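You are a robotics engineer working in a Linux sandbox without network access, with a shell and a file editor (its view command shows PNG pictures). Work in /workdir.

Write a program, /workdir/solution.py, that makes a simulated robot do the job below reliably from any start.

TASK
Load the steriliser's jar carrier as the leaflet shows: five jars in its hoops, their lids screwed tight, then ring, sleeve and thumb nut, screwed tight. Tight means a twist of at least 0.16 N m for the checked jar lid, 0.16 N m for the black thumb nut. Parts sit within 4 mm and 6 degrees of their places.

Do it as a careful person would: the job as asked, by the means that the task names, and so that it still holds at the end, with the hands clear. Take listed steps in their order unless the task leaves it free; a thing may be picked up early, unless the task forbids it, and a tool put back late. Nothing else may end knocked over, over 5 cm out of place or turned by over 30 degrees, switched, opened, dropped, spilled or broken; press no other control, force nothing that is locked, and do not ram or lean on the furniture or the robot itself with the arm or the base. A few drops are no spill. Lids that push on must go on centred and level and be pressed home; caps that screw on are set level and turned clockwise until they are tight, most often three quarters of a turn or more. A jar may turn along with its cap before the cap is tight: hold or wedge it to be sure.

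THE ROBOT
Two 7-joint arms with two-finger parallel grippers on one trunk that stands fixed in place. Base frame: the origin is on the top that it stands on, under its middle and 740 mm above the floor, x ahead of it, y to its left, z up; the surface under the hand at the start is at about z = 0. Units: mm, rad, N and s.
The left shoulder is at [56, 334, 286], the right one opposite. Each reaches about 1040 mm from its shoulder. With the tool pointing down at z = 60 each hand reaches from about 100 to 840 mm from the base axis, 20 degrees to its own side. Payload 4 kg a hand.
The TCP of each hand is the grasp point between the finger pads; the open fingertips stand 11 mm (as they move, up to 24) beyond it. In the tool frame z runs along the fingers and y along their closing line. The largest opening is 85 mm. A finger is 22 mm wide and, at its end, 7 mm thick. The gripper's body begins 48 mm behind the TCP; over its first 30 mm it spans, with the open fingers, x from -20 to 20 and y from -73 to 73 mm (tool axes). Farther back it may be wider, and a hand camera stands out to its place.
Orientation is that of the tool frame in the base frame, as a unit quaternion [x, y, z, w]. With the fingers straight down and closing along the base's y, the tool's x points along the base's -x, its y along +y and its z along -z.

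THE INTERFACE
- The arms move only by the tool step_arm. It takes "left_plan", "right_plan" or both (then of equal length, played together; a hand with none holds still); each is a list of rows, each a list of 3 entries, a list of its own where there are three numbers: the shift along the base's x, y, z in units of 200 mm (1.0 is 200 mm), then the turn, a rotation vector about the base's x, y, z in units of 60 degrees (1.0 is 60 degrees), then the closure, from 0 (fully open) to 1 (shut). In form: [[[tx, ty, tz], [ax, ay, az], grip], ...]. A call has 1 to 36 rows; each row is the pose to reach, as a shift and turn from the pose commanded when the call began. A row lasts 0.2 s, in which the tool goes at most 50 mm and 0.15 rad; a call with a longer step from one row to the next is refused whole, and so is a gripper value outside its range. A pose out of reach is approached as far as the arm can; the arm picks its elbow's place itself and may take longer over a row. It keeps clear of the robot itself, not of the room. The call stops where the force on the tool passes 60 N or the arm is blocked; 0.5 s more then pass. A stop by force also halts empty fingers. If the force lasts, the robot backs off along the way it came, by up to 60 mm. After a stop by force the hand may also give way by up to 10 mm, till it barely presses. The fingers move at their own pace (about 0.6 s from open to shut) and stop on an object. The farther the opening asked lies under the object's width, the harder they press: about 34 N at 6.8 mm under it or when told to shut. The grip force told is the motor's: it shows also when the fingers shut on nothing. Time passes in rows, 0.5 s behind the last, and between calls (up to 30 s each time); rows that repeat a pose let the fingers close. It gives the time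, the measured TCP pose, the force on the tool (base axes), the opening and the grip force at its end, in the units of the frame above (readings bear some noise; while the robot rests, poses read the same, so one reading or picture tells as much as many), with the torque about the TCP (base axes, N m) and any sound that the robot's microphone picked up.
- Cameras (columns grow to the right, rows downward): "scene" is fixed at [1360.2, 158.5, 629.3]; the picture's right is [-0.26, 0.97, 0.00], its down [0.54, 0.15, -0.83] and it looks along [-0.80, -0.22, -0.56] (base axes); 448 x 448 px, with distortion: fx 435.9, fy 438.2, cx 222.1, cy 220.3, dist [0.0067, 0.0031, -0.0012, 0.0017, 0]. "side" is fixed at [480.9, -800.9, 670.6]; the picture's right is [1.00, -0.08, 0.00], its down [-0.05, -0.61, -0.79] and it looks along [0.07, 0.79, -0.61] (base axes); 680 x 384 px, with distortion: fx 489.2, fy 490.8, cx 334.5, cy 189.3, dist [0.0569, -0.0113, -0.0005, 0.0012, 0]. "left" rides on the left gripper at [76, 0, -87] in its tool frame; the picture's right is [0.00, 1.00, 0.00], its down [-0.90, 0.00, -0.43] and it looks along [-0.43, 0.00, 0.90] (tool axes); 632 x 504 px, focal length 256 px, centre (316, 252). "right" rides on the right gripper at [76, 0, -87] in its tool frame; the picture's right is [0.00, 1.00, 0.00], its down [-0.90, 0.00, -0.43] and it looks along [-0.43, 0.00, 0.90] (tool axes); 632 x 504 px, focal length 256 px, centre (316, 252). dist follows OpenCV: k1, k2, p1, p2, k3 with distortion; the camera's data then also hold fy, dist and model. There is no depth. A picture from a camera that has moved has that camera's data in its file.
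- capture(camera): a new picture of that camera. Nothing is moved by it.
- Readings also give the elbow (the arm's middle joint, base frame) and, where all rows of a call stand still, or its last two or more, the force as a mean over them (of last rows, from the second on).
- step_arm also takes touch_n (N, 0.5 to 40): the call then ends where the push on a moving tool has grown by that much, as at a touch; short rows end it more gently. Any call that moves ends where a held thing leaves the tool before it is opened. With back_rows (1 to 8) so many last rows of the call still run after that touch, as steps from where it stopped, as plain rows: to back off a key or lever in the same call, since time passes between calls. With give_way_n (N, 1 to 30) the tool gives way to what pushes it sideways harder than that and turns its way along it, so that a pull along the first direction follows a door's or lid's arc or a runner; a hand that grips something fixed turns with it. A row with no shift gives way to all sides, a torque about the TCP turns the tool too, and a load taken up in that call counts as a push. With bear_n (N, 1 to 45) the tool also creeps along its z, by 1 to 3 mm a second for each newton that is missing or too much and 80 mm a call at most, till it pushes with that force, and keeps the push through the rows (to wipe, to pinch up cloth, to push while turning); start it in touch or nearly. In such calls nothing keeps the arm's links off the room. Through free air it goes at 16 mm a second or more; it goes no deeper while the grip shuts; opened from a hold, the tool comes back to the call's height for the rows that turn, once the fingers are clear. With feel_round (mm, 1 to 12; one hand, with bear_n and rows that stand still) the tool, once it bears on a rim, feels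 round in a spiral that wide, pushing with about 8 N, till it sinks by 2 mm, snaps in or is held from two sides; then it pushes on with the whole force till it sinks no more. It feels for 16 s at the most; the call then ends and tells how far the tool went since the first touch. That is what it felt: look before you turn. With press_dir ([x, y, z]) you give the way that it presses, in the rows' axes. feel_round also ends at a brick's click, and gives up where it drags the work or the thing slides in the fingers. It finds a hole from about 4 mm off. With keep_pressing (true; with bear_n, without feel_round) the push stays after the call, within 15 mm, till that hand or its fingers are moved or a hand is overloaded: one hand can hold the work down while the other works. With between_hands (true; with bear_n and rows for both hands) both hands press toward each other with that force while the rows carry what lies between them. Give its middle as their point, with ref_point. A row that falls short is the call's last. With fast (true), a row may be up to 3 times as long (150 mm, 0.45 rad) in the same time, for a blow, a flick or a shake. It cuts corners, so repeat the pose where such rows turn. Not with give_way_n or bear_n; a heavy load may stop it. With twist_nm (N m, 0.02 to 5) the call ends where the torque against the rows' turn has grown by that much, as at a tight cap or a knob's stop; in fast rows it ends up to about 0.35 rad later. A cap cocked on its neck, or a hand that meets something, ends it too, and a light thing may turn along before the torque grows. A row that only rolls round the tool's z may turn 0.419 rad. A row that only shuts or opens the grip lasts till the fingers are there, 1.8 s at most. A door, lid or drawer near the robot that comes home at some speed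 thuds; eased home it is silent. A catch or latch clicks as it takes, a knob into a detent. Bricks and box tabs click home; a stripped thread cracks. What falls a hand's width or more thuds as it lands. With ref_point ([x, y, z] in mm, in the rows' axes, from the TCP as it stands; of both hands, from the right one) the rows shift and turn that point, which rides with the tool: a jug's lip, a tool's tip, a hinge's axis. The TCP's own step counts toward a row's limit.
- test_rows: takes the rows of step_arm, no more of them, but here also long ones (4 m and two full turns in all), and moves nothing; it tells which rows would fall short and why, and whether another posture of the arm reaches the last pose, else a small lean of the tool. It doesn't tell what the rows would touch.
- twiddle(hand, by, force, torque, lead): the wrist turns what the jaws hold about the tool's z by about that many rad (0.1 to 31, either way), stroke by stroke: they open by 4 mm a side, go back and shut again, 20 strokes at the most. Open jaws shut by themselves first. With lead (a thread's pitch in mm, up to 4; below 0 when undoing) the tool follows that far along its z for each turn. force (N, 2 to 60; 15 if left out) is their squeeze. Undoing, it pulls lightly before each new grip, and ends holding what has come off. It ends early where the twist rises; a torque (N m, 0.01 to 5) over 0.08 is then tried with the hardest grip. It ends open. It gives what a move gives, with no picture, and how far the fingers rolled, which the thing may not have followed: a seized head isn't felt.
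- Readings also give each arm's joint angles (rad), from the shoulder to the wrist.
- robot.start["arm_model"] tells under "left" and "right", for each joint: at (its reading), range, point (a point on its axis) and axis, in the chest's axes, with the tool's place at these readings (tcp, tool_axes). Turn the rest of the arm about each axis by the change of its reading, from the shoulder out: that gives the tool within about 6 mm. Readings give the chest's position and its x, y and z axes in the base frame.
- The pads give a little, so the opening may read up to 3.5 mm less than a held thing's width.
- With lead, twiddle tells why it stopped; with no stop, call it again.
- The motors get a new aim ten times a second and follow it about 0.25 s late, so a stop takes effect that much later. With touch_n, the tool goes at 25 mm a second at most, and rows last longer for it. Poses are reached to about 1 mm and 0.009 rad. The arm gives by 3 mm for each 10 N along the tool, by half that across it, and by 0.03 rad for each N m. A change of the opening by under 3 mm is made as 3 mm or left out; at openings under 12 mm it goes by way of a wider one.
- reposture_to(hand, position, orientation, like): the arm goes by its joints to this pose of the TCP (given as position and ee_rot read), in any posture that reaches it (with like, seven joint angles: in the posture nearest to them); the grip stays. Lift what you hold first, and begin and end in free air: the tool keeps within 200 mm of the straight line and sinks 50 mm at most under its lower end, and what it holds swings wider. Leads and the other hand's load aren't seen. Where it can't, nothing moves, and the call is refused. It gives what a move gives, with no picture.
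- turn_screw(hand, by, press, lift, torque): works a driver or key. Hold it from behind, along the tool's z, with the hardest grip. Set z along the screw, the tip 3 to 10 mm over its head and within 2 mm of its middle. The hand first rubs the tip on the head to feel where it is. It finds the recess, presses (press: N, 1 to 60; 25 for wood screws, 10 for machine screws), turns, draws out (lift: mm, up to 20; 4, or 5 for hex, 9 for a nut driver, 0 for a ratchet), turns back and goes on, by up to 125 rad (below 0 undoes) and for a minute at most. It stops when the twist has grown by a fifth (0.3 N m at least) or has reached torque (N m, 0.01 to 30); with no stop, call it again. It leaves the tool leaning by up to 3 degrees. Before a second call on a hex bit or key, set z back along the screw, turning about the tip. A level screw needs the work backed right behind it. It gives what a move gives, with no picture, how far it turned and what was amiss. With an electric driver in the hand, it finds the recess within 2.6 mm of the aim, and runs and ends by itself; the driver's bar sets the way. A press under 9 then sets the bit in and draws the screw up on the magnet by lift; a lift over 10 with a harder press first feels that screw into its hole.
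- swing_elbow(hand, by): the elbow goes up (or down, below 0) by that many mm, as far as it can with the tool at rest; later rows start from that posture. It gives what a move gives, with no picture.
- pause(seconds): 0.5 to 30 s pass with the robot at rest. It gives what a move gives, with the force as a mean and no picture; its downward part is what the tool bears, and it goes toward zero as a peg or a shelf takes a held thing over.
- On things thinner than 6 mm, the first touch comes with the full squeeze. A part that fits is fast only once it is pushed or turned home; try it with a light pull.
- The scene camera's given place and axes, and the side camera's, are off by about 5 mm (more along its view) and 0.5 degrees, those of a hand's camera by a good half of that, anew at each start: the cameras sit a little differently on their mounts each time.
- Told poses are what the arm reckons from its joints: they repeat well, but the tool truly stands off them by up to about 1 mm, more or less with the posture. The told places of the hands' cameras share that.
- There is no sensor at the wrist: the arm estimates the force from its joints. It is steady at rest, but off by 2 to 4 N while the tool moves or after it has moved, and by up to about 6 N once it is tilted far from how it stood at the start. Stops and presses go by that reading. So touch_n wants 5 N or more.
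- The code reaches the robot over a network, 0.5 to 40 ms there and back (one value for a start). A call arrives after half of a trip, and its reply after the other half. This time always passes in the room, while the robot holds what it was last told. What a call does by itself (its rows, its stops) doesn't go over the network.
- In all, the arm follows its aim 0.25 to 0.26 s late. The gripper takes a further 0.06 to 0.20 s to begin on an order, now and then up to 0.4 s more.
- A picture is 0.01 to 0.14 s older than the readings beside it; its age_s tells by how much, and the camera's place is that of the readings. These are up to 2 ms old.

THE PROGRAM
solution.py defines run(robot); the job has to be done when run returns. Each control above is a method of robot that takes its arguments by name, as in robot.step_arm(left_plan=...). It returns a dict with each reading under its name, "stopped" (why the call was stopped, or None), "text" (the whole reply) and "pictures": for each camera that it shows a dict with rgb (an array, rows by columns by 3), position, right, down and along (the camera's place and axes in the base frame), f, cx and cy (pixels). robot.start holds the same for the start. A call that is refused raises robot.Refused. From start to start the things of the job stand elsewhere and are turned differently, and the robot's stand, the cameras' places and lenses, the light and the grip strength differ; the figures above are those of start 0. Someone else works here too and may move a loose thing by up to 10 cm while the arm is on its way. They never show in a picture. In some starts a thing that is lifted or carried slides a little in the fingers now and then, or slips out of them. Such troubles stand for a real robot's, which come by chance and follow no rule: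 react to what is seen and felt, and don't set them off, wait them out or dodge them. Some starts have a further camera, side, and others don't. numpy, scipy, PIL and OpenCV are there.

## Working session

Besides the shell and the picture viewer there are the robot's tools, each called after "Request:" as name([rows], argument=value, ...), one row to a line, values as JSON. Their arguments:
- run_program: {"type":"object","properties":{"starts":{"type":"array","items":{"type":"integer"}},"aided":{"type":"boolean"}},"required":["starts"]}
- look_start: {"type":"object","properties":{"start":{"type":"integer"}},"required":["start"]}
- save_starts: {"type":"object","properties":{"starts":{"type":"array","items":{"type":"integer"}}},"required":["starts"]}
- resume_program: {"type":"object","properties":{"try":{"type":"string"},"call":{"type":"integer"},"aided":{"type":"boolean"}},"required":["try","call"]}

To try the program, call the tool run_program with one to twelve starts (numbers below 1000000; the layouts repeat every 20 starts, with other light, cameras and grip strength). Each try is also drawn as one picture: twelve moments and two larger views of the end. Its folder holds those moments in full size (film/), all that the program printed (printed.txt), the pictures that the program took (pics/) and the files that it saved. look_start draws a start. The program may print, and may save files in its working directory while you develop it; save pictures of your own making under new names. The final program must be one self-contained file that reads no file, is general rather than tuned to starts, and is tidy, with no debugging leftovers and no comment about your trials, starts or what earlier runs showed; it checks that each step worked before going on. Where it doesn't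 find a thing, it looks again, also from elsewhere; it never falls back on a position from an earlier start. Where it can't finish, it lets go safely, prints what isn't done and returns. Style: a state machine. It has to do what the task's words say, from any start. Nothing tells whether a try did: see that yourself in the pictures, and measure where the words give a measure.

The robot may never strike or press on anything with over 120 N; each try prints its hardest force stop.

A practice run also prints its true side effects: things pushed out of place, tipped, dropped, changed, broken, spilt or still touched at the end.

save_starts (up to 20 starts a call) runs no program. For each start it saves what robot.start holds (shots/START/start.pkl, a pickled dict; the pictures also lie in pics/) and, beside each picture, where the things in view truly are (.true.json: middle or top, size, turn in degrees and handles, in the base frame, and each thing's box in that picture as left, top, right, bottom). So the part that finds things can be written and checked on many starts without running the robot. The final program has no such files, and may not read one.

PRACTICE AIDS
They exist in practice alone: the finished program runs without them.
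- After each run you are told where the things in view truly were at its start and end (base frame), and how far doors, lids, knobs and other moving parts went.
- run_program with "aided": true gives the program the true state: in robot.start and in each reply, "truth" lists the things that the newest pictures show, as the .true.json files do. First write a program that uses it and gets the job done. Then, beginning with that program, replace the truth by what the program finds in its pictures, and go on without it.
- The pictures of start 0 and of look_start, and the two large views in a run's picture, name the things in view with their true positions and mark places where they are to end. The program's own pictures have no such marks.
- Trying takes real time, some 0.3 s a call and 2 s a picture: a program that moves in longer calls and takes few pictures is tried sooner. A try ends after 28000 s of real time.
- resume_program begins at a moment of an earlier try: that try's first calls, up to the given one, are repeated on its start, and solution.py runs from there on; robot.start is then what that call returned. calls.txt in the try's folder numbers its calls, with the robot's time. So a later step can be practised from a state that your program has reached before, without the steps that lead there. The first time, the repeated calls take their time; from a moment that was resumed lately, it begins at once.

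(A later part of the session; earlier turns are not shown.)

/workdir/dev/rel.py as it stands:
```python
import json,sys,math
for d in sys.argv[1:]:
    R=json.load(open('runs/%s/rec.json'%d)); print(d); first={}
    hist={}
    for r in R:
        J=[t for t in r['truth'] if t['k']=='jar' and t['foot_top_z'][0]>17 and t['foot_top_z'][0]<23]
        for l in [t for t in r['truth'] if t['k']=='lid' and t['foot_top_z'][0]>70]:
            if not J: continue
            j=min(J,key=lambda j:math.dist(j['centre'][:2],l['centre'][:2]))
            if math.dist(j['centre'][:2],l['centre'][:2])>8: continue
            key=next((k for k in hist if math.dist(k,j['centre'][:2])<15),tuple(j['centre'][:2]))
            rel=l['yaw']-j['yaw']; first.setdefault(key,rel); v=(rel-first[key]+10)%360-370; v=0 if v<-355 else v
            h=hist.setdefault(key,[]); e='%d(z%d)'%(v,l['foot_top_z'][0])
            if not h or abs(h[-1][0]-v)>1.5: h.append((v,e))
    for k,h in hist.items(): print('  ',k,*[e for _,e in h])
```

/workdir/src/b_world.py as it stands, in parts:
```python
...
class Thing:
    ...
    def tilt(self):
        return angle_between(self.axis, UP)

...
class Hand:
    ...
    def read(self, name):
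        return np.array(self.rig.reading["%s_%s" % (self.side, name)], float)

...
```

```bash
cd /workdir && python3 dev/rel.py $(cd runs; ls -d 027_*) | cut -c1-150; diff <(cat src/*.py dev/log.py) solution.py && echo same
```

```text
027_start60
   (377.0, -25.0) 0(z97) -193(z78) -214(z78)
   (445.0, -61.0) 0(z97) -192(z78) -213(z78)
   (467.0, 64.0) 0(z97) -193(z78) -216(z78)
   (501.0, -7.0) 0(z97) -192(z78) -215(z78)
   (391.0, 52.0) 0(z96) -192(z78) -216(z78)
027_start61
   (476.0, 31.0) 0(z97) -192(z78) -216(z78)
   (543.0, -6.0) 0(z96) -187(z78) -215(z78)
   (564.0, 118.0) 0(z95) -191(z78) -217(z78)
   (488.0, 107.0) 0(z95) -11(z80) -192(z78) -217(z78)
   (599.0, 50.0) 0(z96) -136(z79) -215(z78)
027_start62
   (431.0, -47.0) 0(z97) -193(z78)
   (475.0, 16.0) 0(z95) -195(z78)
   (550.0, -5.0) 0(z96) -190(z78)
   (552.0, -83.0) 0(z97) -150(z98) -341(z78)
027_start66
   (420.0, -130.0) 0(z97) -195(z78) -216(z78)
   (465.0, -191.0) 0(z94) -195(z78) -215(z78)
   (465.0, -67.0) 0(z95) -182(z78) -216(z78)
   (539.0, -91.0) 0(z95) -179(z78) -216(z78)
   (539.0, -167.0) 0(z95) -181(z78) -216(z78)
027_start68
   (405.0, -40.0) 0(z96) -195(z78) -215(z78)
   (474.0, -75.0) 0(z97) -194(z78) -215(z78)
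   (417.0, 37.0) 0(z97) -194(z78) -219(z78)
   (529.0, -19.0) 0(z96) -191(z78) -215(z78)
   (493.0, 48.0) 0(z97) -191(z78) -215(z78)
027_start69
   (446.0, -73.0) 0(z95) -192(z78) -214(z78)
   (516.0, -37.0) 0(z95) -191(z78) -215(z78)
   (459.0, -149.0) 0(z96) -184(z78) -216(z78)
   (570.0, -94.0) 0(z95) -194(z78) -216(z78)
   (535.0, -162.0) 0(z95) -186(z78) -216(z78)
027_start70
   (404.0, -40.0) 0(z96) -193(z78) -214(z78)
   (474.0, -76.0) 0(z96) -194(z78) -216(z78)
   (529.0, -20.0) 0(z97) -192(z78) -217(z78)
   (493.0, 49.0) 0(z98) -188(z78) -216(z78)
   (417.0, 36.0) 0(z98) -195(z78) -223(z78)
027_start71
   (404.0, -41.0) 0(z93) -192(z78) -216(z78)
   (474.0, -75.0) 0(z96) -193(z78) -216(z78)
   (417.0, 36.0) 0(z95) -206(z78) -230(z78)
   (527.0, -21.0) 0(z97) -192(z78) -216(z78)
   (493.0, 49.0) 0(z97) -194(z78) -216(z78)
027_start73
   (437.0, -15.0) 0(z97) -190(z78) -216(z78)
   (502.0, 27.0) 0(z98) -191(z78) -216(z78)
   (564.0, -22.0) 0(z97) -191(z78) -217(z78)
   (536.0, -94.0) 0(z97) -162(z78) -215(z78)
   (459.0, -90.0) 0(z96) -194(z78) -216(z78)
027_start77
   (451.0, 11.0) 0(z98) -172(z78) -214(z78)
   (416.0, 81.0) 0(z98) -222(z78) -259(z78)
   (528.0, 22.0) 0(z94) -191(z78) -215(z78)
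   (473.0, 135.0) 0(z96) -161(z78) -215(z78)
   (541.0, 98.0) 0(z95) -187(z78) -213(z78)
same
```

```bash
cd /workdir && cat > dev/tw.py <<'EOF'
import sys,re
for d in sys.argv[1:]:
    L=open(d+'/log.txt').read().split('\n'); print(d[5:]); cur=None
    for i,l in enumerate(L):
        if 'STATE' in l:
            if cur: print('  ',cur); cur=None
            if 'STATE tighten_lid' in l: m=re.search(r'holder (\w)\w+ rise (\d+) lean (\d+) sweep (\d+)',l); cur='%s e%s l%s s%s:'%m.groups()
        elif cur and 'TW' in l:
            m=re.search(r' w ([\d.]+) ([\d.]+) .*TW (\S+) (\S+)',l); w,f,a,b=map(float,m.groups())
            m2=re.search(r' w ([\d.]+) ([\d.]+) .*TW (\S+) (\S+)',L[i+1])
            if 'twist_nm=0.5' in l and f>10 and m2:
                w2,f2,a2,b2=map(float,m2.groups()); cur+=' %.2f/%.2f%s(%.0f)'%(a-a2,b2-b,'S' if 'stop' in l or 'ended' in l else '',f)
        elif cur and 'TROUBLE' in l: cur+=' '+l[6:]
EOF
python3 dev/tw.py runs/027_*
```

```text
027_start60
   l e14 l0 s17: -0.01/0.02S(32) -0.20/-0.24S(32)
   r e14 l0 s17: -0.02/0.00S(32) -0.34/-0.28S(32)
   l e40 l10 s9: 0.23/0.18(32) -0.01/-0.09S(32)
   r e14 l0 s17: -0.10/-0.09S(32) -0.27/-0.23S(30)
   l e50 l10 s5: 0.18/0.24(32) 0.21/0.12(32) 0.29/0.29(32) -0.18/-0.15S(32) -0.29/-0.31S(32) -0.03/0.00S(33)
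027_start61
   r e14 l0 s17: 0.45/0.50(19) -0.06/-0.02S(24)
   l e14 l0 s17: 0.41/0.36(23) -0.08/-0.01S(23)
   r e14 l0 s17: 0.23/0.06(24) -0.10/-0.11S(22) 0.16/0.31(21)
   l e35 l0 s9: 0.24/0.22(23) 0.18/0.11(22) 0.16/0.19(23) 0.16/0.12(23) 0.09/0.22(23) 0.14/0.14(23) 0.08/0.06(23) 0.18/0.18(24) 0.15/0.08(24) 0.18/0.24(23) TROUBLE tighten_lid a lid does not get tight
   l e35 l0 s9: 0.00/-0.06S(24) -0.23/-0.23S(24)
   r e50 l10 s5: -0.02/0.03(24) 0.01/-0.02(24) 0.00/-0.05(24) 0.01/0.05(24) -0.02/0.00(20) -0.04/0.05(24) 0.26/0.05(24) 0.18/0.29(23) 0.33/0.47(23) 0.44/0.45(22) 0.25/0.13(22)
027_start62
027_start66
   l e14 l0 s17: 0.01/0.03S(32) -0.07/-0.11S(31)
   r e25 l0 s17: 0.29/-0.02(32) -0.09/-0.12S(29) -0.12/-0.23S(32)
   l e14 l0 s17: -0.29/-0.18S(33) -0.04/-0.01S(30)
   r e20 l0 s17: -0.07/-0.07S(30) -0.12/-0.29S(31)
   l e40 l10 s9: 0.15/0.28(32) -0.10/-0.19S(32)
027_start68
   l e14 l0 s17: -0.11/-0.16S(29) -0.09/-0.13S(28)
   r e14 l0 s17: -0.13/-0.18S(32) -0.15/-0.06S(35)
   r e14 l0 s17: -0.22/-0.23S(28) -0.21/-0.20S(30)
   l e40 l0 s6: 0.18/0.19(31) 0.34/0.34(35) -0.01/0.00S(29)
   l e35 l10 s12: 0.53/0.52(36) -0.27/-0.20S(26)
027_start69
   l e35 l0 s9: 0.37/0.39(39) -0.02/-0.03S(38)
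   r e45 l10 s7: 0.17/0.19(38) 0.22/0.30(38) 0.04/0.01S(38) -0.16/-0.06S(39)
   l e14 l0 s17: -0.20/-0.18S(39) -0.23/-0.14S(37)
   r e25 l0 s17: -0.13/-0.10S(37) -0.08/-0.17S(38)
   l e14 l0 s17: 0.03/-0.01S(38) -0.12/-0.11S(38)
027_start70
   l e35 l0 s9: 0.18/0.30(30) 0.54/0.59(27)
   l e14 l0 s17: -0.09/-0.12S(29) -0.07/0.04S(30)
   r e20 l0 s17: 0.37/0.22(28) -0.30/-0.14S(27)
   l e30 l0 s12: 0.29/0.28(30) -0.22/-0.26S(27)
   r e14 l0 s17: 0.29/0.46(30) -0.15/-0.11S(28)
027_start71
   r e35 l0 s9: 0.31/0.21(37) 0.31/0.11(35)
   r e14 l0 s17: 0.39/0.47(36) -0.11/-0.08S(35)
   l e14 l0 s17: 0.46/0.52(33) -0.08/-0.17S(37)
   r e14 l0 s17: 0.30/0.25(35) -0.07/-0.08S(35)
   l e35 l10 s12: 0.34/0.30(37) -0.18/-0.10S(37)
027_start73
   l e45 l10 s7: 0.14/0.20(26) -0.21/-0.06S(26) -0.08/-0.25S(27) 0.27/0.40(25)
   r e14 l0 s17: -0.26/-0.43S(26) -0.14/-0.14S(27)
   l e14 l0 s17: -0.08/-0.11S(26) -0.05/-0.05S(26)
   r e14 l0 s17: 0.12/0.15(26) -0.02/-0.05S(26) -0.22/-0.37S(27)
   l e14 l0 s17: -0.09/-0.09S(27) -0.11/-0.06S(27)
027_start77
   l e14 l0 s17: 0.25/0.22(26) -0.10/-0.11S(26)
   r e14 l0 s17: 0.42/0.22(30) -0.04/-0.05S(28)
   l e14 l0 s17: 0.12/0.04(26) 0.02/0.01S(26) 0.01/0.00S(26)
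   l e30 l0 s12: 0.19/0.19(30) 0.27/0.20(26)
   r e14 l0 s17: 0.30/0.26(28) -0.25/-0.12S(27)
```

```bash
cd /workdir && cat dev/sl.sh; n=$(grep -n "STATE fetch" runs/027_start62/log.txt | sed -n 9p | cut -d: -f1); sed -n "$n,\$p" runs/027_start62/log.txt | grep -v "match_holes\|capture\|repo\|measure_fitted" | cut -c1-170 | head -70
```

```text
#!/bin/bash
d=runs/$(ls /workdir/runs | tail -1); [ -n "$2" ] && d=runs/$2
grep -v "capture" /workdir/$d/log.txt | grep -E "$1" | sed "s/'bear_n'/b/; s/'twist_nm'/tw/; s/'touch_n'/tn/; s/step //; s/\.0,/,/g; s/\.0\]/]/g; s/the force on the tool changed by.*/touch/; s/  */ /g; s/stopped in row/STOP/; s/(.* hand)//"
  769 STATE fetch left lid at (661.5, 173.8, 17.2), tilted 0 deg -> lid at (551.6, -82.8, 85.5), tilted 0 deg slot 0 lean 0
  772    #271 step l t427 [459.4 -76.0 215.5] yaw 160 tilt 0.0 Fz -1.4 Tz -0.02 w 66.0 0.0 twist_nm=2    
  777   search_parts lid at (661.8, 173.6, 17.2), tilted 0 deg v0.53 err[-0.2 0.6 -0.2] tilt0
  778    #275 step l t432 [661.2 174.6 89.9] yaw 150 tilt 0.2 Fz 0.5 Tz 0.0 w 66.3 0.1     
  779   search_parts lid at (661.7, 173.5, 17.2), tilted 0 deg v0.55 err[-0.3 0.5 -0.2] tilt0
  780    #277 step l t433 [662.9 173.9 61.0] yaw 150 tilt 0.2 Fz -2.0 Tz -0.09 w 66.3 0.2     
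  782    #278 step l t434 [661.4 173.5 33.4] yaw 150 tilt 0.1 Fz 0.3 Tz -0.03 w 66.0 0.0 touch_n=10    
  785    #279 step l t436 [661.2 173.6 34.5] yaw 150 tilt 0.1 Fz 0.3 Tz -0.03 w 52.5 27.6 twist_nm=2    
  785 STATE carry 
  791    #280 step l t440 [551.3 -82.6 119.0] yaw 180 tilt 0.3 Fz 1.0 Tz -0.08 w 52.5 27.4     
  791 STATE insert 
  792   measure_held lid at (550.4, -82.4, 100.1), tilted 0 deg v0.62 d[-1.4 0.2 -1.7] err[-0.6 0.6 -1.9] tilt0
  793    #282 step l t441 [552.4 -83.0 115.0] yaw 180 tilt 0.2 Fz 0.5 Tz -0.08 w 52.5 27.6     
  797    #283 step l t442 [553.2 -83.1 106.0] yaw 180 tilt 0.1 Fz 0.7 Tz -0.06 w 52.5 27.0 touch_n=6     stopped in row 4 (left hand): the force on the tool changed by as
  797 STATE screw_lid 
  800    #284 step l t443 [552.6 -82.8 106.0] yaw 180 tilt 0.1 Fz -0.7 Tz -0.11 w 60.4 0.0 twist_nm=2    
  804    #285 step l t444 [550.7 -82.6 102.1] yaw 180 tilt 0.2 Fz 1.3 Tz -0.09 w 60.4 0.7 twist_nm=2    
  806    #286 step l t444 [550.9 -82.5 102.8] yaw 180 tilt 0.1 Fz 0.9 Tz -0.07 w 60.4 0.0     
  811    #287 step l t446 [550.9 -82.3 103.1] yaw 180 tilt 0.2 Fz 0.8 Tz -0.04 w 52.8 27.1 twist_nm=2    
  814    #288 step l t447 [550.9 -82.3 103.0] yaw 180 tilt 0.1 Fz 5.0 Tz -0.05 w 52.8 27.1 twist_nm=2    
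  823    #289 step l t449 [551.6 -82.0 102.2] yaw 111 tilt 0.4 Fz 4.1 Tz -0.17 w 52.8 27.3 twist_nm=0.6    
  828    #290 step l t451 [551.5 -82.0 102.1] yaw 111 tilt 0.6 Fz -0.1 Tz -0.17 w 60.1 0.1 twist_nm=2    
  829    #291 step l t452 [550.6 -82.6 102.3] yaw 111 tilt 0.2 Fz 0.0 Tz -0.11 w 60.1 0.0 twist_nm=2    
  830    #292 step l t453 [551.0 -83.0 102.8] yaw -180 tilt 0.4 Fz -0.5 Tz -0.1 w 60.1 0.2     
  835    #293 step l t455 [551.0 -82.7 101.7] yaw 180 tilt 0.4 Fz 0.7 Tz -0.04 w 46.9 16.9 twist_nm=2    
  838    #294 step l t456 [551.2 -82.8 101.7] yaw 180 tilt 0.5 Fz 4.6 Tz -0.03 w 46.9 16.9 twist_nm=2    
  847    #295 step l t458 [551.0 -84.0 101.4] yaw 111 tilt 0.3 Fz 1.2 Tz -0.03 w 46.9 16.1 twist_nm=0.6    
  850    #296 step l t459 [550.9 -84.0 101.2] yaw 111 tilt 0.2 Fz -2.6 Tz -0.06 w 60.4 0.0 twist_nm=2    
  851    #297 step l t460 [550.7 -82.3 101.2] yaw 111 tilt 0.2 Fz -0.9 Tz -0.09 w 60.4 0.1 twist_nm=2    
  853    #298 step l t462 [550.6 -82.3 101.0] yaw 180 tilt 0.3 Fz -1.9 Tz -0.13 w 60.4 0.2     
  859    #299 step l t464 [550.6 -82.3 101.1] yaw 180 tilt 0.3 Fz -2.1 Tz -0.14 w 46.5 16.4 twist_nm=2    
  861    #300 step l t464 [550.9 -82.6 101.1] yaw 180 tilt 0.3 Fz 1.2 Tz -0.15 w 46.5 16.5 twist_nm=2    
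  871    #301 step l t467 [551.6 -83.1 100.8] yaw 111 tilt 0.4 Fz 3.8 Tz -0.19 w 46.5 17.3 twist_nm=0.6    
  875    #302 step l t468 [551.7 -82.9 100.7] yaw 111 tilt 0.4 Fz -1.0 Tz -0.2 w 60.1 0.0 twist_nm=2    
  876    #303 step l t469 [550.8 -82.5 100.5] yaw 111 tilt 0.4 Fz -0.8 Tz -0.2 w 60.1 0.1 twist_nm=2    
  877    #304 step l t470 [550.7 -82.3 100.9] yaw -180 tilt 0.2 Fz -2.0 Tz -0.15 w 60.1 0.0     
  883    #305 step l t472 [550.4 -82.6 100.2] yaw 180 tilt 0.3 Fz -1.1 Tz -0.17 w 46.9 17.0 twist_nm=2    
  886    #306 step l t473 [550.6 -82.7 100.2] yaw 180 tilt 0.3 Fz 2.0 Tz -0.17 w 46.9 16.8 twist_nm=2    
  895    #307 step l t476 [551.2 -83.0 99.6] yaw 111 tilt 0.1 Fz 5.5 Tz -0.08 w 46.9 16.7 twist_nm=0.6    
  898    #308 step l t477 [551.0 -82.9 99.4] yaw 111 tilt 0.1 Fz 1.2 Tz -0.04 w 60.4 0.0 twist_nm=2    
  898    #309 step l t478 [551.0 -81.9 121.1] yaw 111 tilt 0.3 Fz -0.9 Tz -0.13 w 60.4 0.0 twist_nm=2    
  901    #310 step l t479 [551.1 -82.0 121.1] yaw 111 tilt 0.3 Fz -0.9 Tz -0.11 w 32.3 0.0 twist_nm=2    
  905    #311 step l t481 [551.1 -83.0 109.4] yaw 111 tilt 0.1 Fz 0.9 Tz -0.07 w 32.3 0.2 touch_n=6     stopped in row 6 (left hand): the force on the tool changed by as 
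  906    #312 step l t482 [551.4 -81.8 121.1] yaw 111 tilt 0.3 Fz -1.2 Tz -0.09 w 32.3 0.0 twist_nm=2    
  906   is_down lid True
  906 STATE inspect 
  912    #316 step l t488 [448.2 -43.8 215.7] yaw 120 tilt 0.0 Fz -1.6 Tz -0.06 w 32.3 0.0     
  913 STATE choose 
  913 STATE survey 
  955    #333 step r t523 [521.3 -2.3 214.7] yaw 120 tilt 0.1 Fz -0.8 Tz -0.07 w 32.3 0.1     
  956   search_parts ring at (527.3, 160.6, 23.0), tilted 0 deg v0.47 
  957   search_parts lid at (685.2, 347.1, 5.2), tilted 0 deg v0.43 
  958   search_parts nut at (613.5, 360.0, 8.5), tilted 0 deg v0.51 
  959   search_parts sleeve at (450.7, 264.8, 32.0), tilted 0 deg v0.55 
  959 STATE choose 
  970 STATE inspect 
  976    #338 step l t536 [488.7 -92.5 215.0] yaw -160 tilt 0.3 Fz -0.5 Tz -0.1 w 32.3 0.0     
  977 STATE choose 
  979 STATE fetch left lid at (685.2, 347.1, 5.2), tilted 0 deg -> lid at (551.1, -83.5, 85.5), tilted 0 deg slot 0 lean 0
  982    #340 step l t540 [487.8 -93.1 214.8] yaw -160 tilt 0.1 Fz -1.7 Tz -0.06 w 66.3 0.1 twist_nm=2    
  986   search_parts lid at (685.2, 347.2, 5.2), tilted 0 deg v0.53 err[0.2 1.2 -0.2] tilt0
  987    #344 step l t545 [685.8 346.8 78.1] yaw -150 tilt 0.2 Fz -0.9 Tz -0.17 w 66.3 0.0     
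  988   search_parts lid at (684.8, 346.9, 5.2), tilted 0 deg v0.52 err[-0.2 0.9 -0.2] tilt0
  989    #346 step l t546 [684.8 346.5 48.3] yaw -150 tilt 0.1 Fz -0.1 Tz -0.12 w 66.3 0.1     
  991    #347 step l t547 [684.8 346.6 22.5] yaw -150 tilt 0.1 Fz 0.2 Tz -0.05 w 66.3 0.0 touch_n=10    
  994    #348 step l t549 [684.8 346.6 22.4] yaw -150 tilt 0.1 Fz 0.4 Tz -0.06 w 51.5 27.5 twist_nm=2    
  994 STATE carry 
 1005    #349 step l t554 [550.7 -83.0 120.6] yaw -180 tilt 0.3 Fz 1.1 Tz -0.07 w 51.5 27.3     
 1005 STATE insert 
 1005   measure_held lid at (549.5, -83.1, 101.5), tilted 1 deg v0.62 d[-1.3 -0.0 -1.9] err[-0.5 0.9 -2.0] tilt0
```

```bash
cd /workdir && cat > dev/ins.py <<'EOF'
import sys,re
kind=sys.argv[1]
for d in sys.argv[2:]:
    L=open(d+'/log.txt').read().split('\n')
    for i,l in enumerate(L):
        if 'STATE insert' in l:
            blk=[]
            for m in L[i+1:]:
                if 'STATE' in m and 'screw' not in m: break
                blk.append(m)
            h=[m for m in blk if 'measure_held' in m]
            if not h or 'held '+kind not in h[0]: continue
            cz=[m for m in L[:i] if ' step ' in m][-1]; cz=float(re.search(r'\[\S+ \S+ (\S+)\]',cz).group(1))
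            m=re.search(r'\(\S+ \S+ (\S+)\), tilted (\d+) deg v(\S+) d(\[.*?\]) err\[(\S+) (\S+) (\S+)\] tilt(\d+)',h[0])
            if not m: print(h[0]); continue
            off=cz-float(m.group(1)); s='%s v%s t%s/%s err %s %s %s |'%(d[-2:],m.group(3),m.group(2),m.group(8),*m.groups()[4:7])
            for b in blk:
                if 'STATE screw' in b: s+=' >'
                if ' step ' not in b: continue
                z=float(re.search(r'\[\S+ \S+ (\S+)\]',b).group(1)); w=re.search(r' w (\S+) (\S+)',b).groups()
                if 'touch_n=6' in b and '>' not in s: s+=' z%.1f(true %.1f)w%s'%(z-off,z-off-float(m.group(7)),w[0])
                elif 'feel_round' in b: s+=' FEEL'
                elif 'twist_nm=0.6' in b: s+=' w%s'%w[0]
                elif 'touch_n=6' in b: s+=' down%.1f'%z
            s+=' '.join(b[6:60] for b in blk if 'TROUBLE' in b)
            print(s)
EOF
python3 dev/ins.py lid runs/027_*
```

```text
60 v0.83 t0/0 err -0.6 -0.9 -1.0 | z84.4(true 85.4)w52.0 > w52.0 w52.4 w52.0 w52.0 down112.1
60 v0.66 t2/0 err -0.7 1.2 -1.5 | z85.4(true 86.9)w52.0 > w52.0 w52.4 w51.7 w52.0 down111.9
60 v1.11 t1/0 err -1.0 -0.3 0.2 | z85.6(true 85.4)w52.0 > w52.0 w52.4 w52.0 w51.7 down111.7
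60 v0.81 t1/0 err -0.0 0.3 1.3 | z86.6(true 85.3)w52.0 > w52.0 w52.0 w52.4 w52.0 down111.8
60 v0.86 t1/0 err -1.5 0.0 1.0 | z86.4(true 85.4)w51.7 > w51.7 w52.0 w52.4 w52.0 down111.9
61 v0.85 t1/0 err -0.8 -1.6 -0.3 | z84.7(true 85.0)w52.0 > w52.0 w51.5 w52.0 w52.5 down111.8
61 v0.73 t1/0 err -0.8 1.0 -2.3 | z82.8(true 85.1)w52.5 > w52.5 w52.0 w51.5 w52.5 down111.8
61 v0.82 t1/0 err -0.2 -0.8 1.1 | z86.0(true 84.9)w52.0 > w52.0 w52.0 w52.5 w52.0 down111.7
61 v0.71 t3/0 err -2.3 -0.3 8.3 | z96.3(true 88.0)w51.5 FEEL z91.4(true 83.1)w52.0TROUBLE insert the lid does not go down in its place
61 v0.96 t1/0 err -0.6 -0.5 1.0 | z90.0(true 89.0)w52.0 > w51.5 w52.5 w52.0 w52.0 down112.2
62 v0.80 t1/0 err 0.2 -0.1 -1.0 | z86.5(true 87.5)w52.5 > w52.5 w51.5 w52.1 w52.5 down111.6
62 v0.96 t0/0 err 0.7 -0.0 -0.1 | z85.7(true 85.8)w51.5 > w51.5 w52.1 w52.5 w52.1 down111.8
62 v0.75 t1/0 err -0.5 0.3 0.6 | z86.0(true 85.4)w52.5 > w52.5 w52.1 w51.5 w52.1 down112.1
62 v0.62 t0/0 err -0.6 0.6 -1.9 | z87.1(true 89.0)w52.5 > w52.8 w46.9 w46.5 w46.9 down109.4
62 v0.62 t1/0 err -0.5 0.9 -2.0 | z83.4(true 85.4)w51.5 > w51.5 w52.1 w52.5 w52.1 down112.0
66 v0.95 t1/0 err -1.4 -0.5 -0.9 | z86.1(true 87.0)w51.5 > w51.5 w51.5 w52.4 w52.1 down112.0
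66 v0.56 t0/0 err -0.9 1.7 -2.1 | z82.9(true 85.0)w52.1 > w52.1 w52.4 w52.1 w51.5 down112.4
66 v1.05 t1/0 err 0.5 -0.8 0.4 | z85.8(true 85.4)w52.4 > w52.4 w52.1 w51.5 w52.4 down111.7
66 v0.77 t1/0 err 0.3 -0.3 0.0 | z89.9(true 89.9)w51.2 > w51.2 w52.1 w52.4 w51.5 down111.9
66 v0.67 t1/0 err -1.4 -0.3 -2.6 | z84.6(true 87.2)w51.2 > w51.2 w52.1 w52.4 w52.1 down111.7
68 v0.68 t1/0 err -0.6 -1.1 -1.2 | z84.2(true 85.4)w52.4 > w52.4 w52.0 w52.0 w52.4 down111.6
68 v0.82 t0/0 err -0.2 -1.1 0.0 | z89.7(true 89.7)w52.0 > w52.0 w52.4 w52.0 w51.6 down111.6
68 v0.61 t1/0 err -0.4 -0.1 -3.2 | z84.8(true 88.0)w52.0 > w52.0 w52.0 w52.4 w52.0 down111.9
68 v0.68 t1/0 err -0.6 0.3 1.0 | z86.3(true 85.3)w52.0 > w52.0 w52.0 w52.4 w52.0 down111.8
68 v0.69 t1/0 err -0.9 1.0 -1.7 | z83.6(true 85.3)w51.2 > w51.2 w52.0 w52.4 w52.0 down111.8
69 v1.00 t1/0 err -0.3 -0.6 -0.2 | z85.1(true 85.3)w52.3 > w52.3 w51.5 w51.9 w52.3 down112.0
69 v0.80 t1/0 err 0.1 -0.0 0.5 | z86.3(true 85.8)w51.9 > w51.9 w52.3 w51.9 w51.5 down112.1
69 v0.84 t1/0 err 0.3 0.4 -0.5 | z85.2(true 85.7)w52.3 > w52.3 w51.9 w51.9 w52.3 down112.3
69 v0.92 t2/0 err 0.1 0.3 -0.2 | z85.0(true 85.2)w52.3 > w52.3 w51.9 w51.9 w52.3 down112.2
69 v0.57 t1/0 err -1.5 -0.3 -1.2 | z83.9(true 85.1)w52.3 > w52.3 w51.9 w51.5 w51.9 down112.1
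70 v0.77 t0/0 err -0.3 0.5 0.5 | z85.7(true 85.2)w52.5 > w52.5 w51.8 w51.8 w52.5 down111.7
70 v0.71 t2/0 err -1.1 0.7 -0.8 | z84.7(true 85.5)w52.5 > w52.5 w51.5 w51.8 w52.5 down111.7
70 v0.59 t1/0 err 0.5 0.1 1.0 | z86.3(true 85.3)w52.5 > w52.5 w51.8 w51.8 w52.5 down111.4
70 v0.73 t0/0 err -0.5 0.9 0.0 | z85.5(true 85.5)w52.5 > w52.5 w51.8 w51.8 w52.5 down111.5
70 v0.83 t1/0 err -1.7 -0.0 -1.1 | z87.2(true 88.3)w52.5 > w52.5 w51.8 w51.8 w52.5 down111.8
71 v0.78 t0/0 err -0.9 0.6 -0.6 | z84.5(true 85.1)w52.5 > w52.5 w51.4 w51.4 w52.5 down112.3
71 v0.68 t1/0 err -1.2 2.0 -0.9 | z84.4(true 85.3)w51.1 > w51.1 w52.1 w52.5 w52.1 down112.1
71 v1.01 t0/0 err -2.2 0.3 -0.8 | z87.5(true 88.3)w51.1 > w51.1 w52.1 w52.5 w52.1 down111.4
71 v0.84 t1/0 err -1.9 1.0 -0.2 | z84.9(true 85.1)w52.5 > w52.5 w52.1 w52.1 w52.5 down112.3
71 v0.78 t0/0 err -0.7 0.8 0.0 | z85.5(true 85.5)w52.5 > w52.5 w52.1 w51.4 w52.1 down112.4
73 v0.80 t0/0 err -0.9 0.3 -2.3 | z85.4(true 87.7)w52.4 > w52.4 w52.1 w51.1 w52.1 down111.9
73 v0.92 t0/0 err -0.3 -0.1 0.4 | z90.2(true 89.8)w51.5 FEEL z85.3(true 84.9)w51.5 > w51.5 w52.1 w52.4 w52.1 down111.5
73 v0.78 t3/4 err 0.7 0.6 -2.5 | z83.3(true 85.8)w51.5 > w51.5 w52.1 w52.4 w52.1 down111.9
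73 v0.64 t2/1 err -1.3 0.1 -2.9 | z82.0(true 84.9)w52.4 > w52.4 w52.1 w52.1 w52.4 down111.8
73 v0.87 t0/0 err -0.3 -1.4 -0.2 | z85.2(true 85.4)w52.1 > w52.1 w52.4 w52.1 w52.1 down112.2
77 v0.89 t0/0 err 0.0 -2.1 -0.5 | z86.6(true 87.1)w52.5 > w52.5 w51.9 w51.9 w51.9 down112.1
77 v0.82 t1/0 err -0.3 -0.5 -0.2 | z87.4(true 87.6)w51.9 > w51.6 w52.5 w51.9 w51.9 down112.0
77 v0.79 t1/0 err -0.7 -0.2 -0.3 | z84.9(true 85.2)w51.9 > w51.9 w52.5 w51.9 w51.9 down111.8
77 v0.77 t0/0 err -0.2 0.6 -1.8 | z83.2(true 85.0)w51.9 > w51.9 w51.9 w52.5 w51.6 down112.1
77 v1.07 t0/0 err -0.9 -0.6 0.2 | z87.7(true 87.5)w51.9 > w51.6 w52.5 w51.9 w51.9 down111.6
```

```bash
cd /workdir && cat > dev/held.py <<'EOF'
import sys,re,numpy as np,collections
rows=collections.defaultdict(list)
for d in sys.argv[1:]:
    L=open(d+'/log.txt').read().split('\n')
    for i,l in enumerate(L):
        m=re.search(r'measure_held (\w+) at \(\S+ \S+ (\S+)\), tilted (\d+) deg v(\S+) d\[(.*?)\] err\[(.*?)\] tilt(\d+)',l)
        if not m: continue
        yaw=np.radians(float(re.search(r'yaw (\S+)',[x for x in L[:i] if ' step ' in x][-1]).group(1)))
        R=np.array([[np.cos(yaw),np.sin(yaw),0],[-np.sin(yaw),np.cos(yaw),0],[0,0,1]])
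        dd,e=(R@np.array(m.group(k).split(),float) for k in(5,6))
        rows[m.group(1)].append((d[-3:],float(m.group(4)),int(m.group(3)),int(m.group(7)),e-dd,e))
np.set_printoptions(precision=1,suppress=True)
for k,r in rows.items():
    P=np.array([x[4] for x in r]); E=np.array([x[5] for x in r]); ok=np.abs(P).max(1)<2.5
    print(k,len(r),'prior',P[ok].mean(0),P[ok].std(0),'meas',E[ok].mean(0),E[ok].std(0))
    for x in r:
        if np.abs(x[4]).max()>=2.5 or np.abs(x[5]).max()>3 or x[3]>2 or x[2]>3: print('   ',x[0],'v',x[1],'tilt meas/true',x[2],x[3],'prior err',x[4],'meas err',x[5])
EOF
python3 dev/held.py runs/027_* runs/026_* runs/024_*
```

```text
jar 117 prior [-0.1 -0.   0. ] [0.8 0.5 0.3] meas [-0.   0.  -0.1] [0.8 0.6 0.5]
    t60 v 0.63 tilt meas/true 1 0 prior err [0.3 0.3 4. ] meas err [0.8 0.4 0.4]
    t62 v 0.63 tilt meas/true 1 0 prior err [ 0.5 -0.4  5.2] meas err [ 0.2 -0.9 -0.2]
    t68 v 0.49 tilt meas/true 1 0 prior err [ 0.4 -0.6  3. ] meas err [-0.7 -0.5  1.9]
    t73 v 0.38 tilt meas/true 4 0 prior err [-11.4   0.1   6. ] meas err [-6.   0.7 12.8]
    t73 v 0.3 tilt meas/true 1 0 prior err [ 4.5 -0.4  7.8] meas err [ 5.8  0.2 10.8]
    t42 v 0.97 tilt meas/true 1 0 prior err [-0.5  0.4  4.6] meas err [0.2 0.4 0. ]
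    rt2 v 0.63 tilt meas/true 0 0 prior err [-0.1 -0.2  6.9] meas err [ 0.1  0.3 -0.2]
lid 75 prior [ 0.1 -0.  -0.1] [0.7 0.5 0.3] meas [ 0.6 -0.1 -0.5] [0.9 0.5 1.5]
    t61 v 0.71 tilt meas/true 3 0 prior err [-0.2  0.   0. ] meas err [-2.1 -0.9  8.3]
    t62 v 0.96 tilt meas/true 0 0 prior err [-0.4  0.6  2.8] meas err [ 0.4  0.6 -0.1]
    t68 v 0.61 tilt meas/true 1 0 prior err [-1.1  0.1 -0.4] meas err [ 0.3  0.3 -3.2]
    t73 v 0.78 tilt meas/true 3 4 prior err [ 0.1 -0.4 -2.5] meas err [ 0.9 -0.3 -2.5]
    t49 v 0.78 tilt meas/true 0 0 prior err [0.7 0.2 0. ] meas err [ 2.3  0.5 -3.4]
    rt2 v 0.75 tilt meas/true 3 2 prior err [-0.7 -0.6  4.8] meas err [-2.5 -0.5  2.8]
    rt2 v 0.72 tilt meas/true 2 0 prior err [ 1.   0.4 -6.7] meas err [ 3.7  0.4 -5.9]
    rt2 v 0.69 tilt meas/true 1 2 prior err [-0.1  0.3  3.9] meas err [ 2.2  0.2 -2.2]
    rt4 v 0.99 tilt meas/true 3 3 prior err [ 0.4 -0.5 -0.3] meas err [ 0.4 -0.4 -0.6]
ring 12 prior [-0.1 -0.3 -0.1] [1.  0.9 0.3] meas [ 0.1 -0.4  0.2] [0.8 1.  0.7]
sleeve 14 prior [-0.2 -0.1  0. ] [0.6 0.6 0.2] meas [-0.3 -0.2  0.7] [1.4 0.6 2.7]
    t60 v 0.62 tilt meas/true 3 0 prior err [ 0.1  0.1 -0.2] meas err [-4.5  0.1  8.4]
    t61 v 0.66 tilt meas/true 4 180 prior err [-0.1 -1.1 -0.1] meas err [ 1.4 -1.3 -4.8]
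    t61 v 0.99 tilt meas/true 0 180 prior err [ 0.9  0.6 -0.2] meas err [ 1.6  0.5 -1.5]
    t70 v 0.63 tilt meas/true 2 180 prior err [-0.7 -0.3  0.3] meas err [-0.3  0.   0.5]
    rt5 v 0.8 tilt meas/true 6 8 prior err [ 1.1 -0.4  0.2] meas err [ 0.5 -0.3  0.6]
nut 12 prior [-0. -0.  0.] [0.5 0.4 0.3] meas [ 0.5 -0.  -0.4] [0.9 0.4 0.5]
```

```bash
cd /workdir && L=runs/027_start73/log.txt; n=$(grep -n "TROUBLE" $L | head -1 | cut -d: -f1); sed -n "$((n-32)),$((n+12))p" $L | grep -v "capture\|measure_fitted" | cut -c1-200; python3 - <<'EOF'
import json
R=json.load(open('/workdir/runs/027_start73/rec.json')); last=None
for r in R:
    c=[(t['centre'][:2],t['yaw']) for t in r['truth'] if t['k']=='carrier']
    if c and (last is None or abs(c[0][0][0]-last[0][0])+abs(c[0][0][1]-last[0][1])>1.5): print(r['n'],r['state'],c); last=c[0]
EOF
```

```text
  200   match_holes s23.4 d[-0.1 0.2] -0.1 err[-0.1 -0.1 0.0] tilt0 spin-0.1
  200 STATE choose 
  201 STATE fetch right jar at (565.7, -198.5, 45.0), tilted 0 deg -> jar at (464.7, 32.6, 53.4), tilted 0 deg slot 2 lean 0
  203    #55 step r t148 [533.9 -31.0 214.9] yaw -60 tilt 0.1 Fz 1.5 Tz 0.01 w 75.3 0.1 twist_nm=2    
  205    #56 repo r t150 [609.3 -186.6 180.6] yaw -75 tilt 0.2 Fz 0.5 Tz 0.04 w 75.3 0.0     
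  206   search_parts jar at (565.9, -198.3, 45.0), tilted 0 deg v0.50 err[-0.1 -0.3 0.0] tilt0
  208    #58 step r t152 [565.8 -198.3 124.8] yaw -75 tilt 0.2 Fz 1.6 Tz 0.04 w 75.3 0.2     
  209   search_parts jar at (566.1, -198.5, 45.0), tilted 0 deg v0.56 err[0.1 -0.5 0.0] tilt0
  210    #60 step r t153 [566.6 -198.2 95.7] yaw -75 tilt 0.1 Fz 1.9 Tz 0.09 w 75.3 0.0     
  212    #61 step r t154 [566.8 -198.2 70.0] yaw -75 tilt 0.2 Fz 2.6 Tz -0.08 w 75.3 0.0 touch_n=10    
  219    #62 step r t156 [566.7 -198.3 69.8] yaw -75 tilt 0.0 Fz 2.4 Tz -0.13 w 53.9 26.4 twist_nm=2    
  219 STATE carry 
  230    #63 step r t161 [465.1 33.0 115.3] yaw -105 tilt 0.1 Fz -0.8 Tz 0.04 w 53.6 26.2     
  230 STATE insert 
  232   measure_held jar at (464.2, 27.6, 97.3), tilted 4 deg v0.38 d[-0.9 -5.4 6.8] err[2.2 5.6 12.8] tilt0
  232   match_holes s8.1 d[0.4 -0.4] 0.3 err[0.4 -0.6 0.0] tilt0 spin0.2
  234    #65 step r t162 [467.0 40.2 109.8] yaw -105 tilt 4.3 Fz 8.7 Tz 0.1 w 53.6 26.4     
  241    #66 paus r t163 [467.0 40.2 109.8] yaw -105 tilt 4.3 Fz 8.1 Tz 0.1 w 53.6 26.5 seconds=1.0    
  241 TROUBLE insert the right hand did not get where it was sent (None)
  241 STATE recover 
  255    #67 step r t168 [565.4 -197.0 65.0] yaw -105 tilt 3.9 Fz -0.9 Tz 0.05 w 51.5 25.8     
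  258    #68 paus r t170 [565.4 -196.9 64.6] yaw -105 tilt 3.9 Fz -1.0 Tz 0.04 w 51.5 25.9 seconds=1.0    
  260    #69 step r t171 [550.0 -201.2 70.1] yaw -105 tilt 4.3 Fz -1.2 Tz -0.02 w 51.5 25.9     
  260 STATE set_down 
  263    #70 step r t172 [550.4 -201.0 56.1] yaw -105 tilt 4.2 Fz 2.8 Tz 0.12 w 51.5 25.5 touch_n=6    
  266    #71 step r t173 [550.2 -200.8 55.2] yaw -105 tilt 4.2 Fz 2.7 Tz 0.11 w 63.2 0.1 twist_nm=2    
  267    #72 step r t174 [548.6 -205.5 111.0] yaw -105 tilt 4.3 Fz -0.5 Tz -0.04 w 63.2 0.1 twist_nm=2    
  268    #73 step r t175 [547.8 -208.9 165.3] yaw -105 tilt 4.3 Fz 0.4 Tz -0.08 w 63.2 0.0 twist_nm=2    
  268 STATE survey 
  270    #74 repo r t177 [573.1 -248.0 239.7] yaw -120 tilt 0.2 Fz -0.1 Tz -0.14 w 63.2 0.1     
6 survey [([485.0, -30.0], 90.0)]
75 survey [([499.0, -39.0], 70.0)]
```

```bash
cd /workdir && grep -h "feel_round" runs/02[4-7]*/log.txt | cut -c1-330; L=runs/027_start61/log.txt; for k in 3 4; do n=$(grep -n "TROUBLE" $L | sed -n ${k}p | cut -d: -f1); sed -n "$((n-14)),$((n+3))p" $L | grep -v "capture\|measure_fitted" | cut -c1-200; echo; done; grep -h "feel" runs/027_start73/calls.txt | cut -c1-400
```

```text
 1637    #605 step l t913 [463.6 -9.8 185.5] yaw -165 tilt 0.6 Fz 6.2 Tz 0.01 w 30.8 23.3 bear_n=8 feel_round=5  the left tool went since the first touch: [0.0, -0.1, -1.6]
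 2045    #717 step l t1132 [430.4 -46.8 186.4] yaw -165 tilt 0.8 Fz 2.1 Tz 0.06 w 32.0 26.1 bear_n=8 feel_round=5  the left tool went since the first touch: [-0.4, 0.9, -11.0] stopped in row 3 (left hand): it sank and bears again, or is held from two sides
 2156    #666 step l t1154 [435.5 4.9 155.9] yaw 165 tilt 2.2 Fz 3.0 Tz 0.03 w 18.4 32.7 bear_n=8 feel_round=5     the left tool went since the first touch: [3.8, -0.6, -44.0] stopped in row 3 (left hand): it sank and bears again, or is held from two sides
 2392    #748 step l t1294 [435.4 4.2 186.3] yaw -165 tilt 0.4 Fz 10.5 Tz -0.11 w 30.8 30.4 bear_n=8 feel_round=5    Fxy [-9.0 -3.6] the left tool went since the first touch: [-0.1, 0.2, -1.6]
  910    #302 step r t486 [483.4 109.7 101.7] yaw -15 tilt 2.8 Fz 4.0 Tz -0.13 w 51.5 22.8 bear_n=8 feel_round=5     the right tool went since the first touch: [-6.6, 3.4, -2.7]
 2460    #777 step l t1253 [533.3 59.6 156.3] yaw 15 tilt 2.4 Fz -0.4 Tz 0.11 w 18.5 17.1 bear_n=8 feel_round=5     the left tool went since the first touch: [1.7, 1.3, -32.0] stopped in row 3 (left hand): it sank and bears again, or is held from two sides
 1904    #643 step l t1013 [462.6 -10.5 187.2] yaw -150 tilt 0.4 Fz 2.2 Tz -0.04 w 30.8 27.7 bear_n=8 feel_round=5     the left tool went since the first touch: [-0.9, -0.5, -11.2] stopped in row 3 (left hand): it sank and bears again, or is held from two sides
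  509    #170 step r t313 [571.4 -94.5 78.7] yaw 153 tilt 1.3 Fz 4.6 Tz 0.02 w 53.4 38.1 bear_n=8 feel_round=5    Fxy [5.6 10.5] the right tool went since the first touch: [-1.3, -1.3, 0.1]
 2125    #674 step l t1185 [463.9 -9.6 186.5] yaw -150 tilt 0.3 Fz 1.6 Tz 0.3 w 31.4 29.2 bear_n=8 feel_round=5     the left tool went since the first touch: [-1.2, -0.3, -11.0] stopped in row 3 (left hand): it sank and bears again, or is held from two sides
 1872    #614 step l t983 [464.1 -9.8 186.6] yaw 30 tilt 1.3 Fz -0.2 Tz -0.08 w 31.1 36.3 bear_n=8 feel_round=5     the left tool went since the first touch: [-0.7, 0.9, -11.7] stopped in row 3 (left hand): it sank and bears again, or is held from two sides
  486    #134 step r t289 [496.3 22.9 86.3] yaw -149 tilt 0.7 Fz 0.4 Tz -0.11 w 53.6 27.0 bear_n=8 feel_round=5     the right tool went since the first touch: [-4.8, -4.9, -2.2] stopped in row 3 (right hand): it sank and bears again, or is held from two sides
 1084    #304 step l t573 [502.1 23.7 102.2] yaw 122 tilt 0.8 Fz 4.9 Tz -0.04 w 51.5 26.8 bear_n=8 feel_round=5     the left tool went since the first touch: [0.5, -2.2, -0.2]
 2420    #770 step l t1238 [682.5 188.0 84.6] yaw 15 tilt 0.2 Fz -0.4 Tz 0.13 w 40.0 0.0     
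 2422    #771 step l t1240 [682.6 187.7 58.3] yaw 15 tilt 0.1 Fz -0.2 Tz 0.15 w 40.0 0.0 touch_n=10    
 2428    #772 step l t1242 [683.1 186.7 58.6] yaw 15 tilt 0.1 Fz 0.6 Tz 0.23 w 18.5 17.2 twist_nm=2    
 2428 STATE carry 
 2435    #773 step l t1245 [533.2 58.9 228.5] yaw 15 tilt 0.2 Fz -0.1 Tz 0.19 w 18.5 18.0     
 2435 STATE insert 
 2435   measure_held sleeve at (534.7, 59.1, 197.2), tilted 4 deg v0.66 d[1.5 0.2 -4.7] err[1.7 -0.9 -4.8] tilt180
 2435   match_holes s10.7 d[0.2 0.1] 0.4 err[-0.4 -0.7 0.0] tilt0 spin0.4
 2437    #775 step l t1246 [529.5 57.9 227.3] yaw 15 tilt 3.9 Fz 0.0 Tz 0.14 w 18.5 17.8     
 2444    #776 step l t1249 [531.0 59.2 195.3] yaw 15 tilt 3.9 Fz -0.9 Tz 0.15 w 18.5 18.1 touch_n=6     stopped in row 9 (left hand): the force on the tool changed by as much as was asked
 2460    #777 step l t1253 [533.3 59.6 156.3] yaw 15 tilt 2.4 Fz -0.4 Tz 0.11 w 18.5 17.1 bear_n=8 feel_round=5     the left tool went since the first touch: [1.7, 1.3, -32.0] stopped in row 3 (left h
 2463    #778 step l t1254 [533.4 59.5 156.3] yaw 15 tilt 2.4 Fz 2.8 Tz 0.12 w 18.5 18.0 touch_n=6    
 2463 TROUBLE insert the sleeve finds nothing to rest on
 2463 STATE recover 
 2472    #779 step l t1258 [679.2 186.3 67.9] yaw 15 tilt 4.1 Fz -0.7 Tz 0.17 w 18.5 17.6     
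 2472 STATE set_down 

 2595   search_parts nut at (857.6, 294.3, 5.6), tilted 12 deg v0.74 err[0.6 0.3 -2.9] tilt0
 2595 STATE choose 
 2596 STATE fetch left nut at (857.6, 294.3, 5.6), tilted 12 deg -> nut at (695.7, 299.8, 20.5), tilted 0 deg slot None lean 15
 2597    #837 step l t1358 [828.9 278.2 76.6] yaw -150 tilt 30.0 Fz 0.0 Tz 0.16 w 49.9 0.0 twist_nm=2    
 2599    #838 repo l t1359 [834.5 223.1 123.9] yaw -154 tilt 27.1 Fz 0.8 Tz 0.15 w 49.9 0.1     
 2599   search_parts nut at (856.6, 293.1, 8.5), tilted 0 deg v0.67 err[-0.4 -0.9 0.0] tilt0
 2600    #840 step l t1360 [834.2 276.6 77.8] yaw -154 tilt 27.1 Fz 0.6 Tz 0.27 w 49.9 0.0     
 2601   search_parts nut at (856.8, 293.0, 8.5), tilted 0 deg v0.62 err[-0.2 -1.0 0.0] tilt0
 2602    #842 step l t1362 [852.3 290.7 54.7] yaw -152 tilt 14.9 Fz 1.0 Tz 0.25 w 49.9 0.0     
 2604    #843 step l t1363 [857.8 293.6 29.4] yaw -152 tilt 15.0 Fz 0.5 Tz 0.2 w 49.9 0.1 touch_n=10 LINKROOM -8   
 2606    #844 step l t1365 [857.9 293.6 29.7] yaw -152 tilt 15.0 Fz 0.0 Tz 0.13 w 32.0 23.4 twist_nm=2 LINKROOM -8   
 2606 STATE carry 
 2606 TROUBLE carry there is no way to carry the nut
 2606 STATE recover 
 2612 STATE set_down 
 2623    #845 step l t1372 [858.1 293.4 29.6] yaw -152 tilt 15.0 Fz -0.5 Tz 0.07 w 32.0 23.8 touch_n=6 LINKROOM -9    stopped in row 2 (left hand): the force on the tool changed by as much as was aske
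```

```bash
cd /workdir && awk '$1>2500' runs/027_start61/log.txt | grep "STATE\|TROUBLE\|search_parts" | grep -v "choose\|recover" | cut -c1-170 | head -44; for d in runs/027_*; do echo "$d: $(grep -c LINKROOM $d/log.txt)"; grep LINKROOM $d/log.txt | sed 's/.*#\([0-9]*\) .*LINKROOM \(\S*\).*/#\1:\2/' | tr '\n' ' ' | cut -c1-300; echo; done
```

```text
 2527   search_parts nut at (855.9, 293.5, 8.5), tilted 0 deg v0.45 
 2528   search_parts sleeve at (681.5, 187.0, 32.0), tilted 0 deg v0.76 
 2536 STATE inspect 
 2542 STATE fetch left sleeve at (681.5, 187.0, 32.0), tilted 0 deg -> sleeve at (533.5, 59.7, 130.3), tilted 0 deg slot 0 lean 0
 2547   search_parts sleeve at (681.3, 186.8, 32.0), tilted 0 deg v0.74 err[-0.7 -1.2 0.0] tilt180
 2549   search_parts sleeve at (681.4, 186.9, 32.0), tilted 0 deg v0.82 err[-0.6 -1.1 0.0] tilt180
 2556 STATE carry 
 2562 STATE insert 
 2576 STATE inspect 
 2584 STATE fetch left nut at (855.9, 293.5, 8.5), tilted 0 deg -> nut at (695.7, 299.8, 20.5), tilted 0 deg slot None lean 30
 2593   search_parts nut at (856.4, 293.0, 8.5), tilted 0 deg v0.65 err[-0.6 -1.0 0.0] tilt0
 2595   search_parts nut at (857.6, 294.3, 5.6), tilted 12 deg v0.74 err[0.6 0.3 -2.9] tilt0
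 2596 STATE fetch left nut at (857.6, 294.3, 5.6), tilted 12 deg -> nut at (695.7, 299.8, 20.5), tilted 0 deg slot None lean 15
 2599   search_parts nut at (856.6, 293.1, 8.5), tilted 0 deg v0.67 err[-0.4 -0.9 0.0] tilt0
 2601   search_parts nut at (856.8, 293.0, 8.5), tilted 0 deg v0.62 err[-0.2 -1.0 0.0] tilt0
 2606 STATE carry 
 2606 TROUBLE carry there is no way to carry the nut
 2612 STATE set_down 
 2626 STATE survey 
 2671   search_parts nut at (856.0, 293.8, 8.5), tilted 0 deg v0.39 
 2678 STATE fetch left nut at (856.0, 293.8, 8.5), tilted 0 deg -> nut at (695.7, 299.8, 20.5), tilted 0 deg slot None lean 30
 2685   search_parts nut at (856.6, 293.1, 8.5), tilted 0 deg v0.61 err[-0.4 -0.9 0.0] tilt0
 2686   search_parts nut at (858.0, 294.6, 5.5), tilted 14 deg v0.78 err[1.0 0.6 -3.0] tilt0
 2687 STATE fetch left nut at (858.0, 294.6, 5.5), tilted 14 deg -> nut at (695.7, 299.8, 20.5), tilted 0 deg slot None lean 15
 2691   search_parts nut at (856.7, 293.0, 8.5), tilted 0 deg v0.71 err[-0.3 -1.0 0.0] tilt0
 2693   search_parts nut at (857.0, 292.6, 8.5), tilted 0 deg v0.65 err[0.0 -1.4 0.0] tilt0
 2698 STATE carry 
 2699 TROUBLE carry there is no way to carry the nut
 2704 STATE set_down 
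 2720 STATE survey 
 2766   search_parts nut at (856.3, 290.5, 8.5), tilted 0 deg v0.35 
 2772 STATE fetch left nut at (856.3, 290.5, 8.5), tilted 0 deg -> nut at (695.7, 285.6, 20.5), tilted 0 deg slot None lean 30
 2779   search_parts nut at (856.8, 289.8, 8.5), tilted 0 deg v0.61 err[-0.2 -1.2 0.0] tilt0
 2780   search_parts nut at (858.3, 291.0, 5.6), tilted 13 deg v0.74 err[1.3 -0.0 -2.9] tilt0
 2781 STATE fetch left nut at (858.3, 291.0, 5.6), tilted 13 deg -> nut at (695.7, 285.6, 20.5), tilted 0 deg slot None lean 15
 2785   search_parts nut at (857.0, 289.6, 8.5), tilted 0 deg v0.68 err[-0.0 -1.4 0.0] tilt0
 2788   search_parts nut at (857.1, 289.4, 8.5), tilted 0 deg v0.69 err[0.1 -1.6 0.0] tilt0
 2794 STATE carry 
 2794 TROUBLE carry there is no way to carry the nut
 2799 STATE set_down 
 2812 STATE survey 
 2848   search_parts nut at (858.7, 290.9, 8.5), tilted 0 deg v0.31 
 2854 STATE fetch left nut at (858.7, 290.9, 8.5), tilted 0 deg -> nut at (695.7, 285.6, 20.5), tilted 0 deg slot None lean 30
 2860   search_parts nut at (859.2, 290.1, 8.5), tilted 0 deg v0.58 err[-0.8 -0.9 0.0] tilt0
runs/027_start60: 0

runs/027_start61: 19
#843:-8 #844:-8 #845:-9 #846:-9 #882:-13 #883:-20 #884:-20 #885:-20 #886:-20 #922:-14 #923:-20 #924:-19 #925:-19 #926:-19 #962:-15 #963:-20 #964:-19 #965:-17 #966:-17 

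runs/027_start62: 0

runs/027_start66: 0

runs/027_start68: 0

runs/027_start69: 0

runs/027_start70: 0

runs/027_start71: 0

runs/027_start73: 6
#400:3 #401:3 #402:3 #406:2 #407:2 #408:2 

runs/027_start77: 0
```

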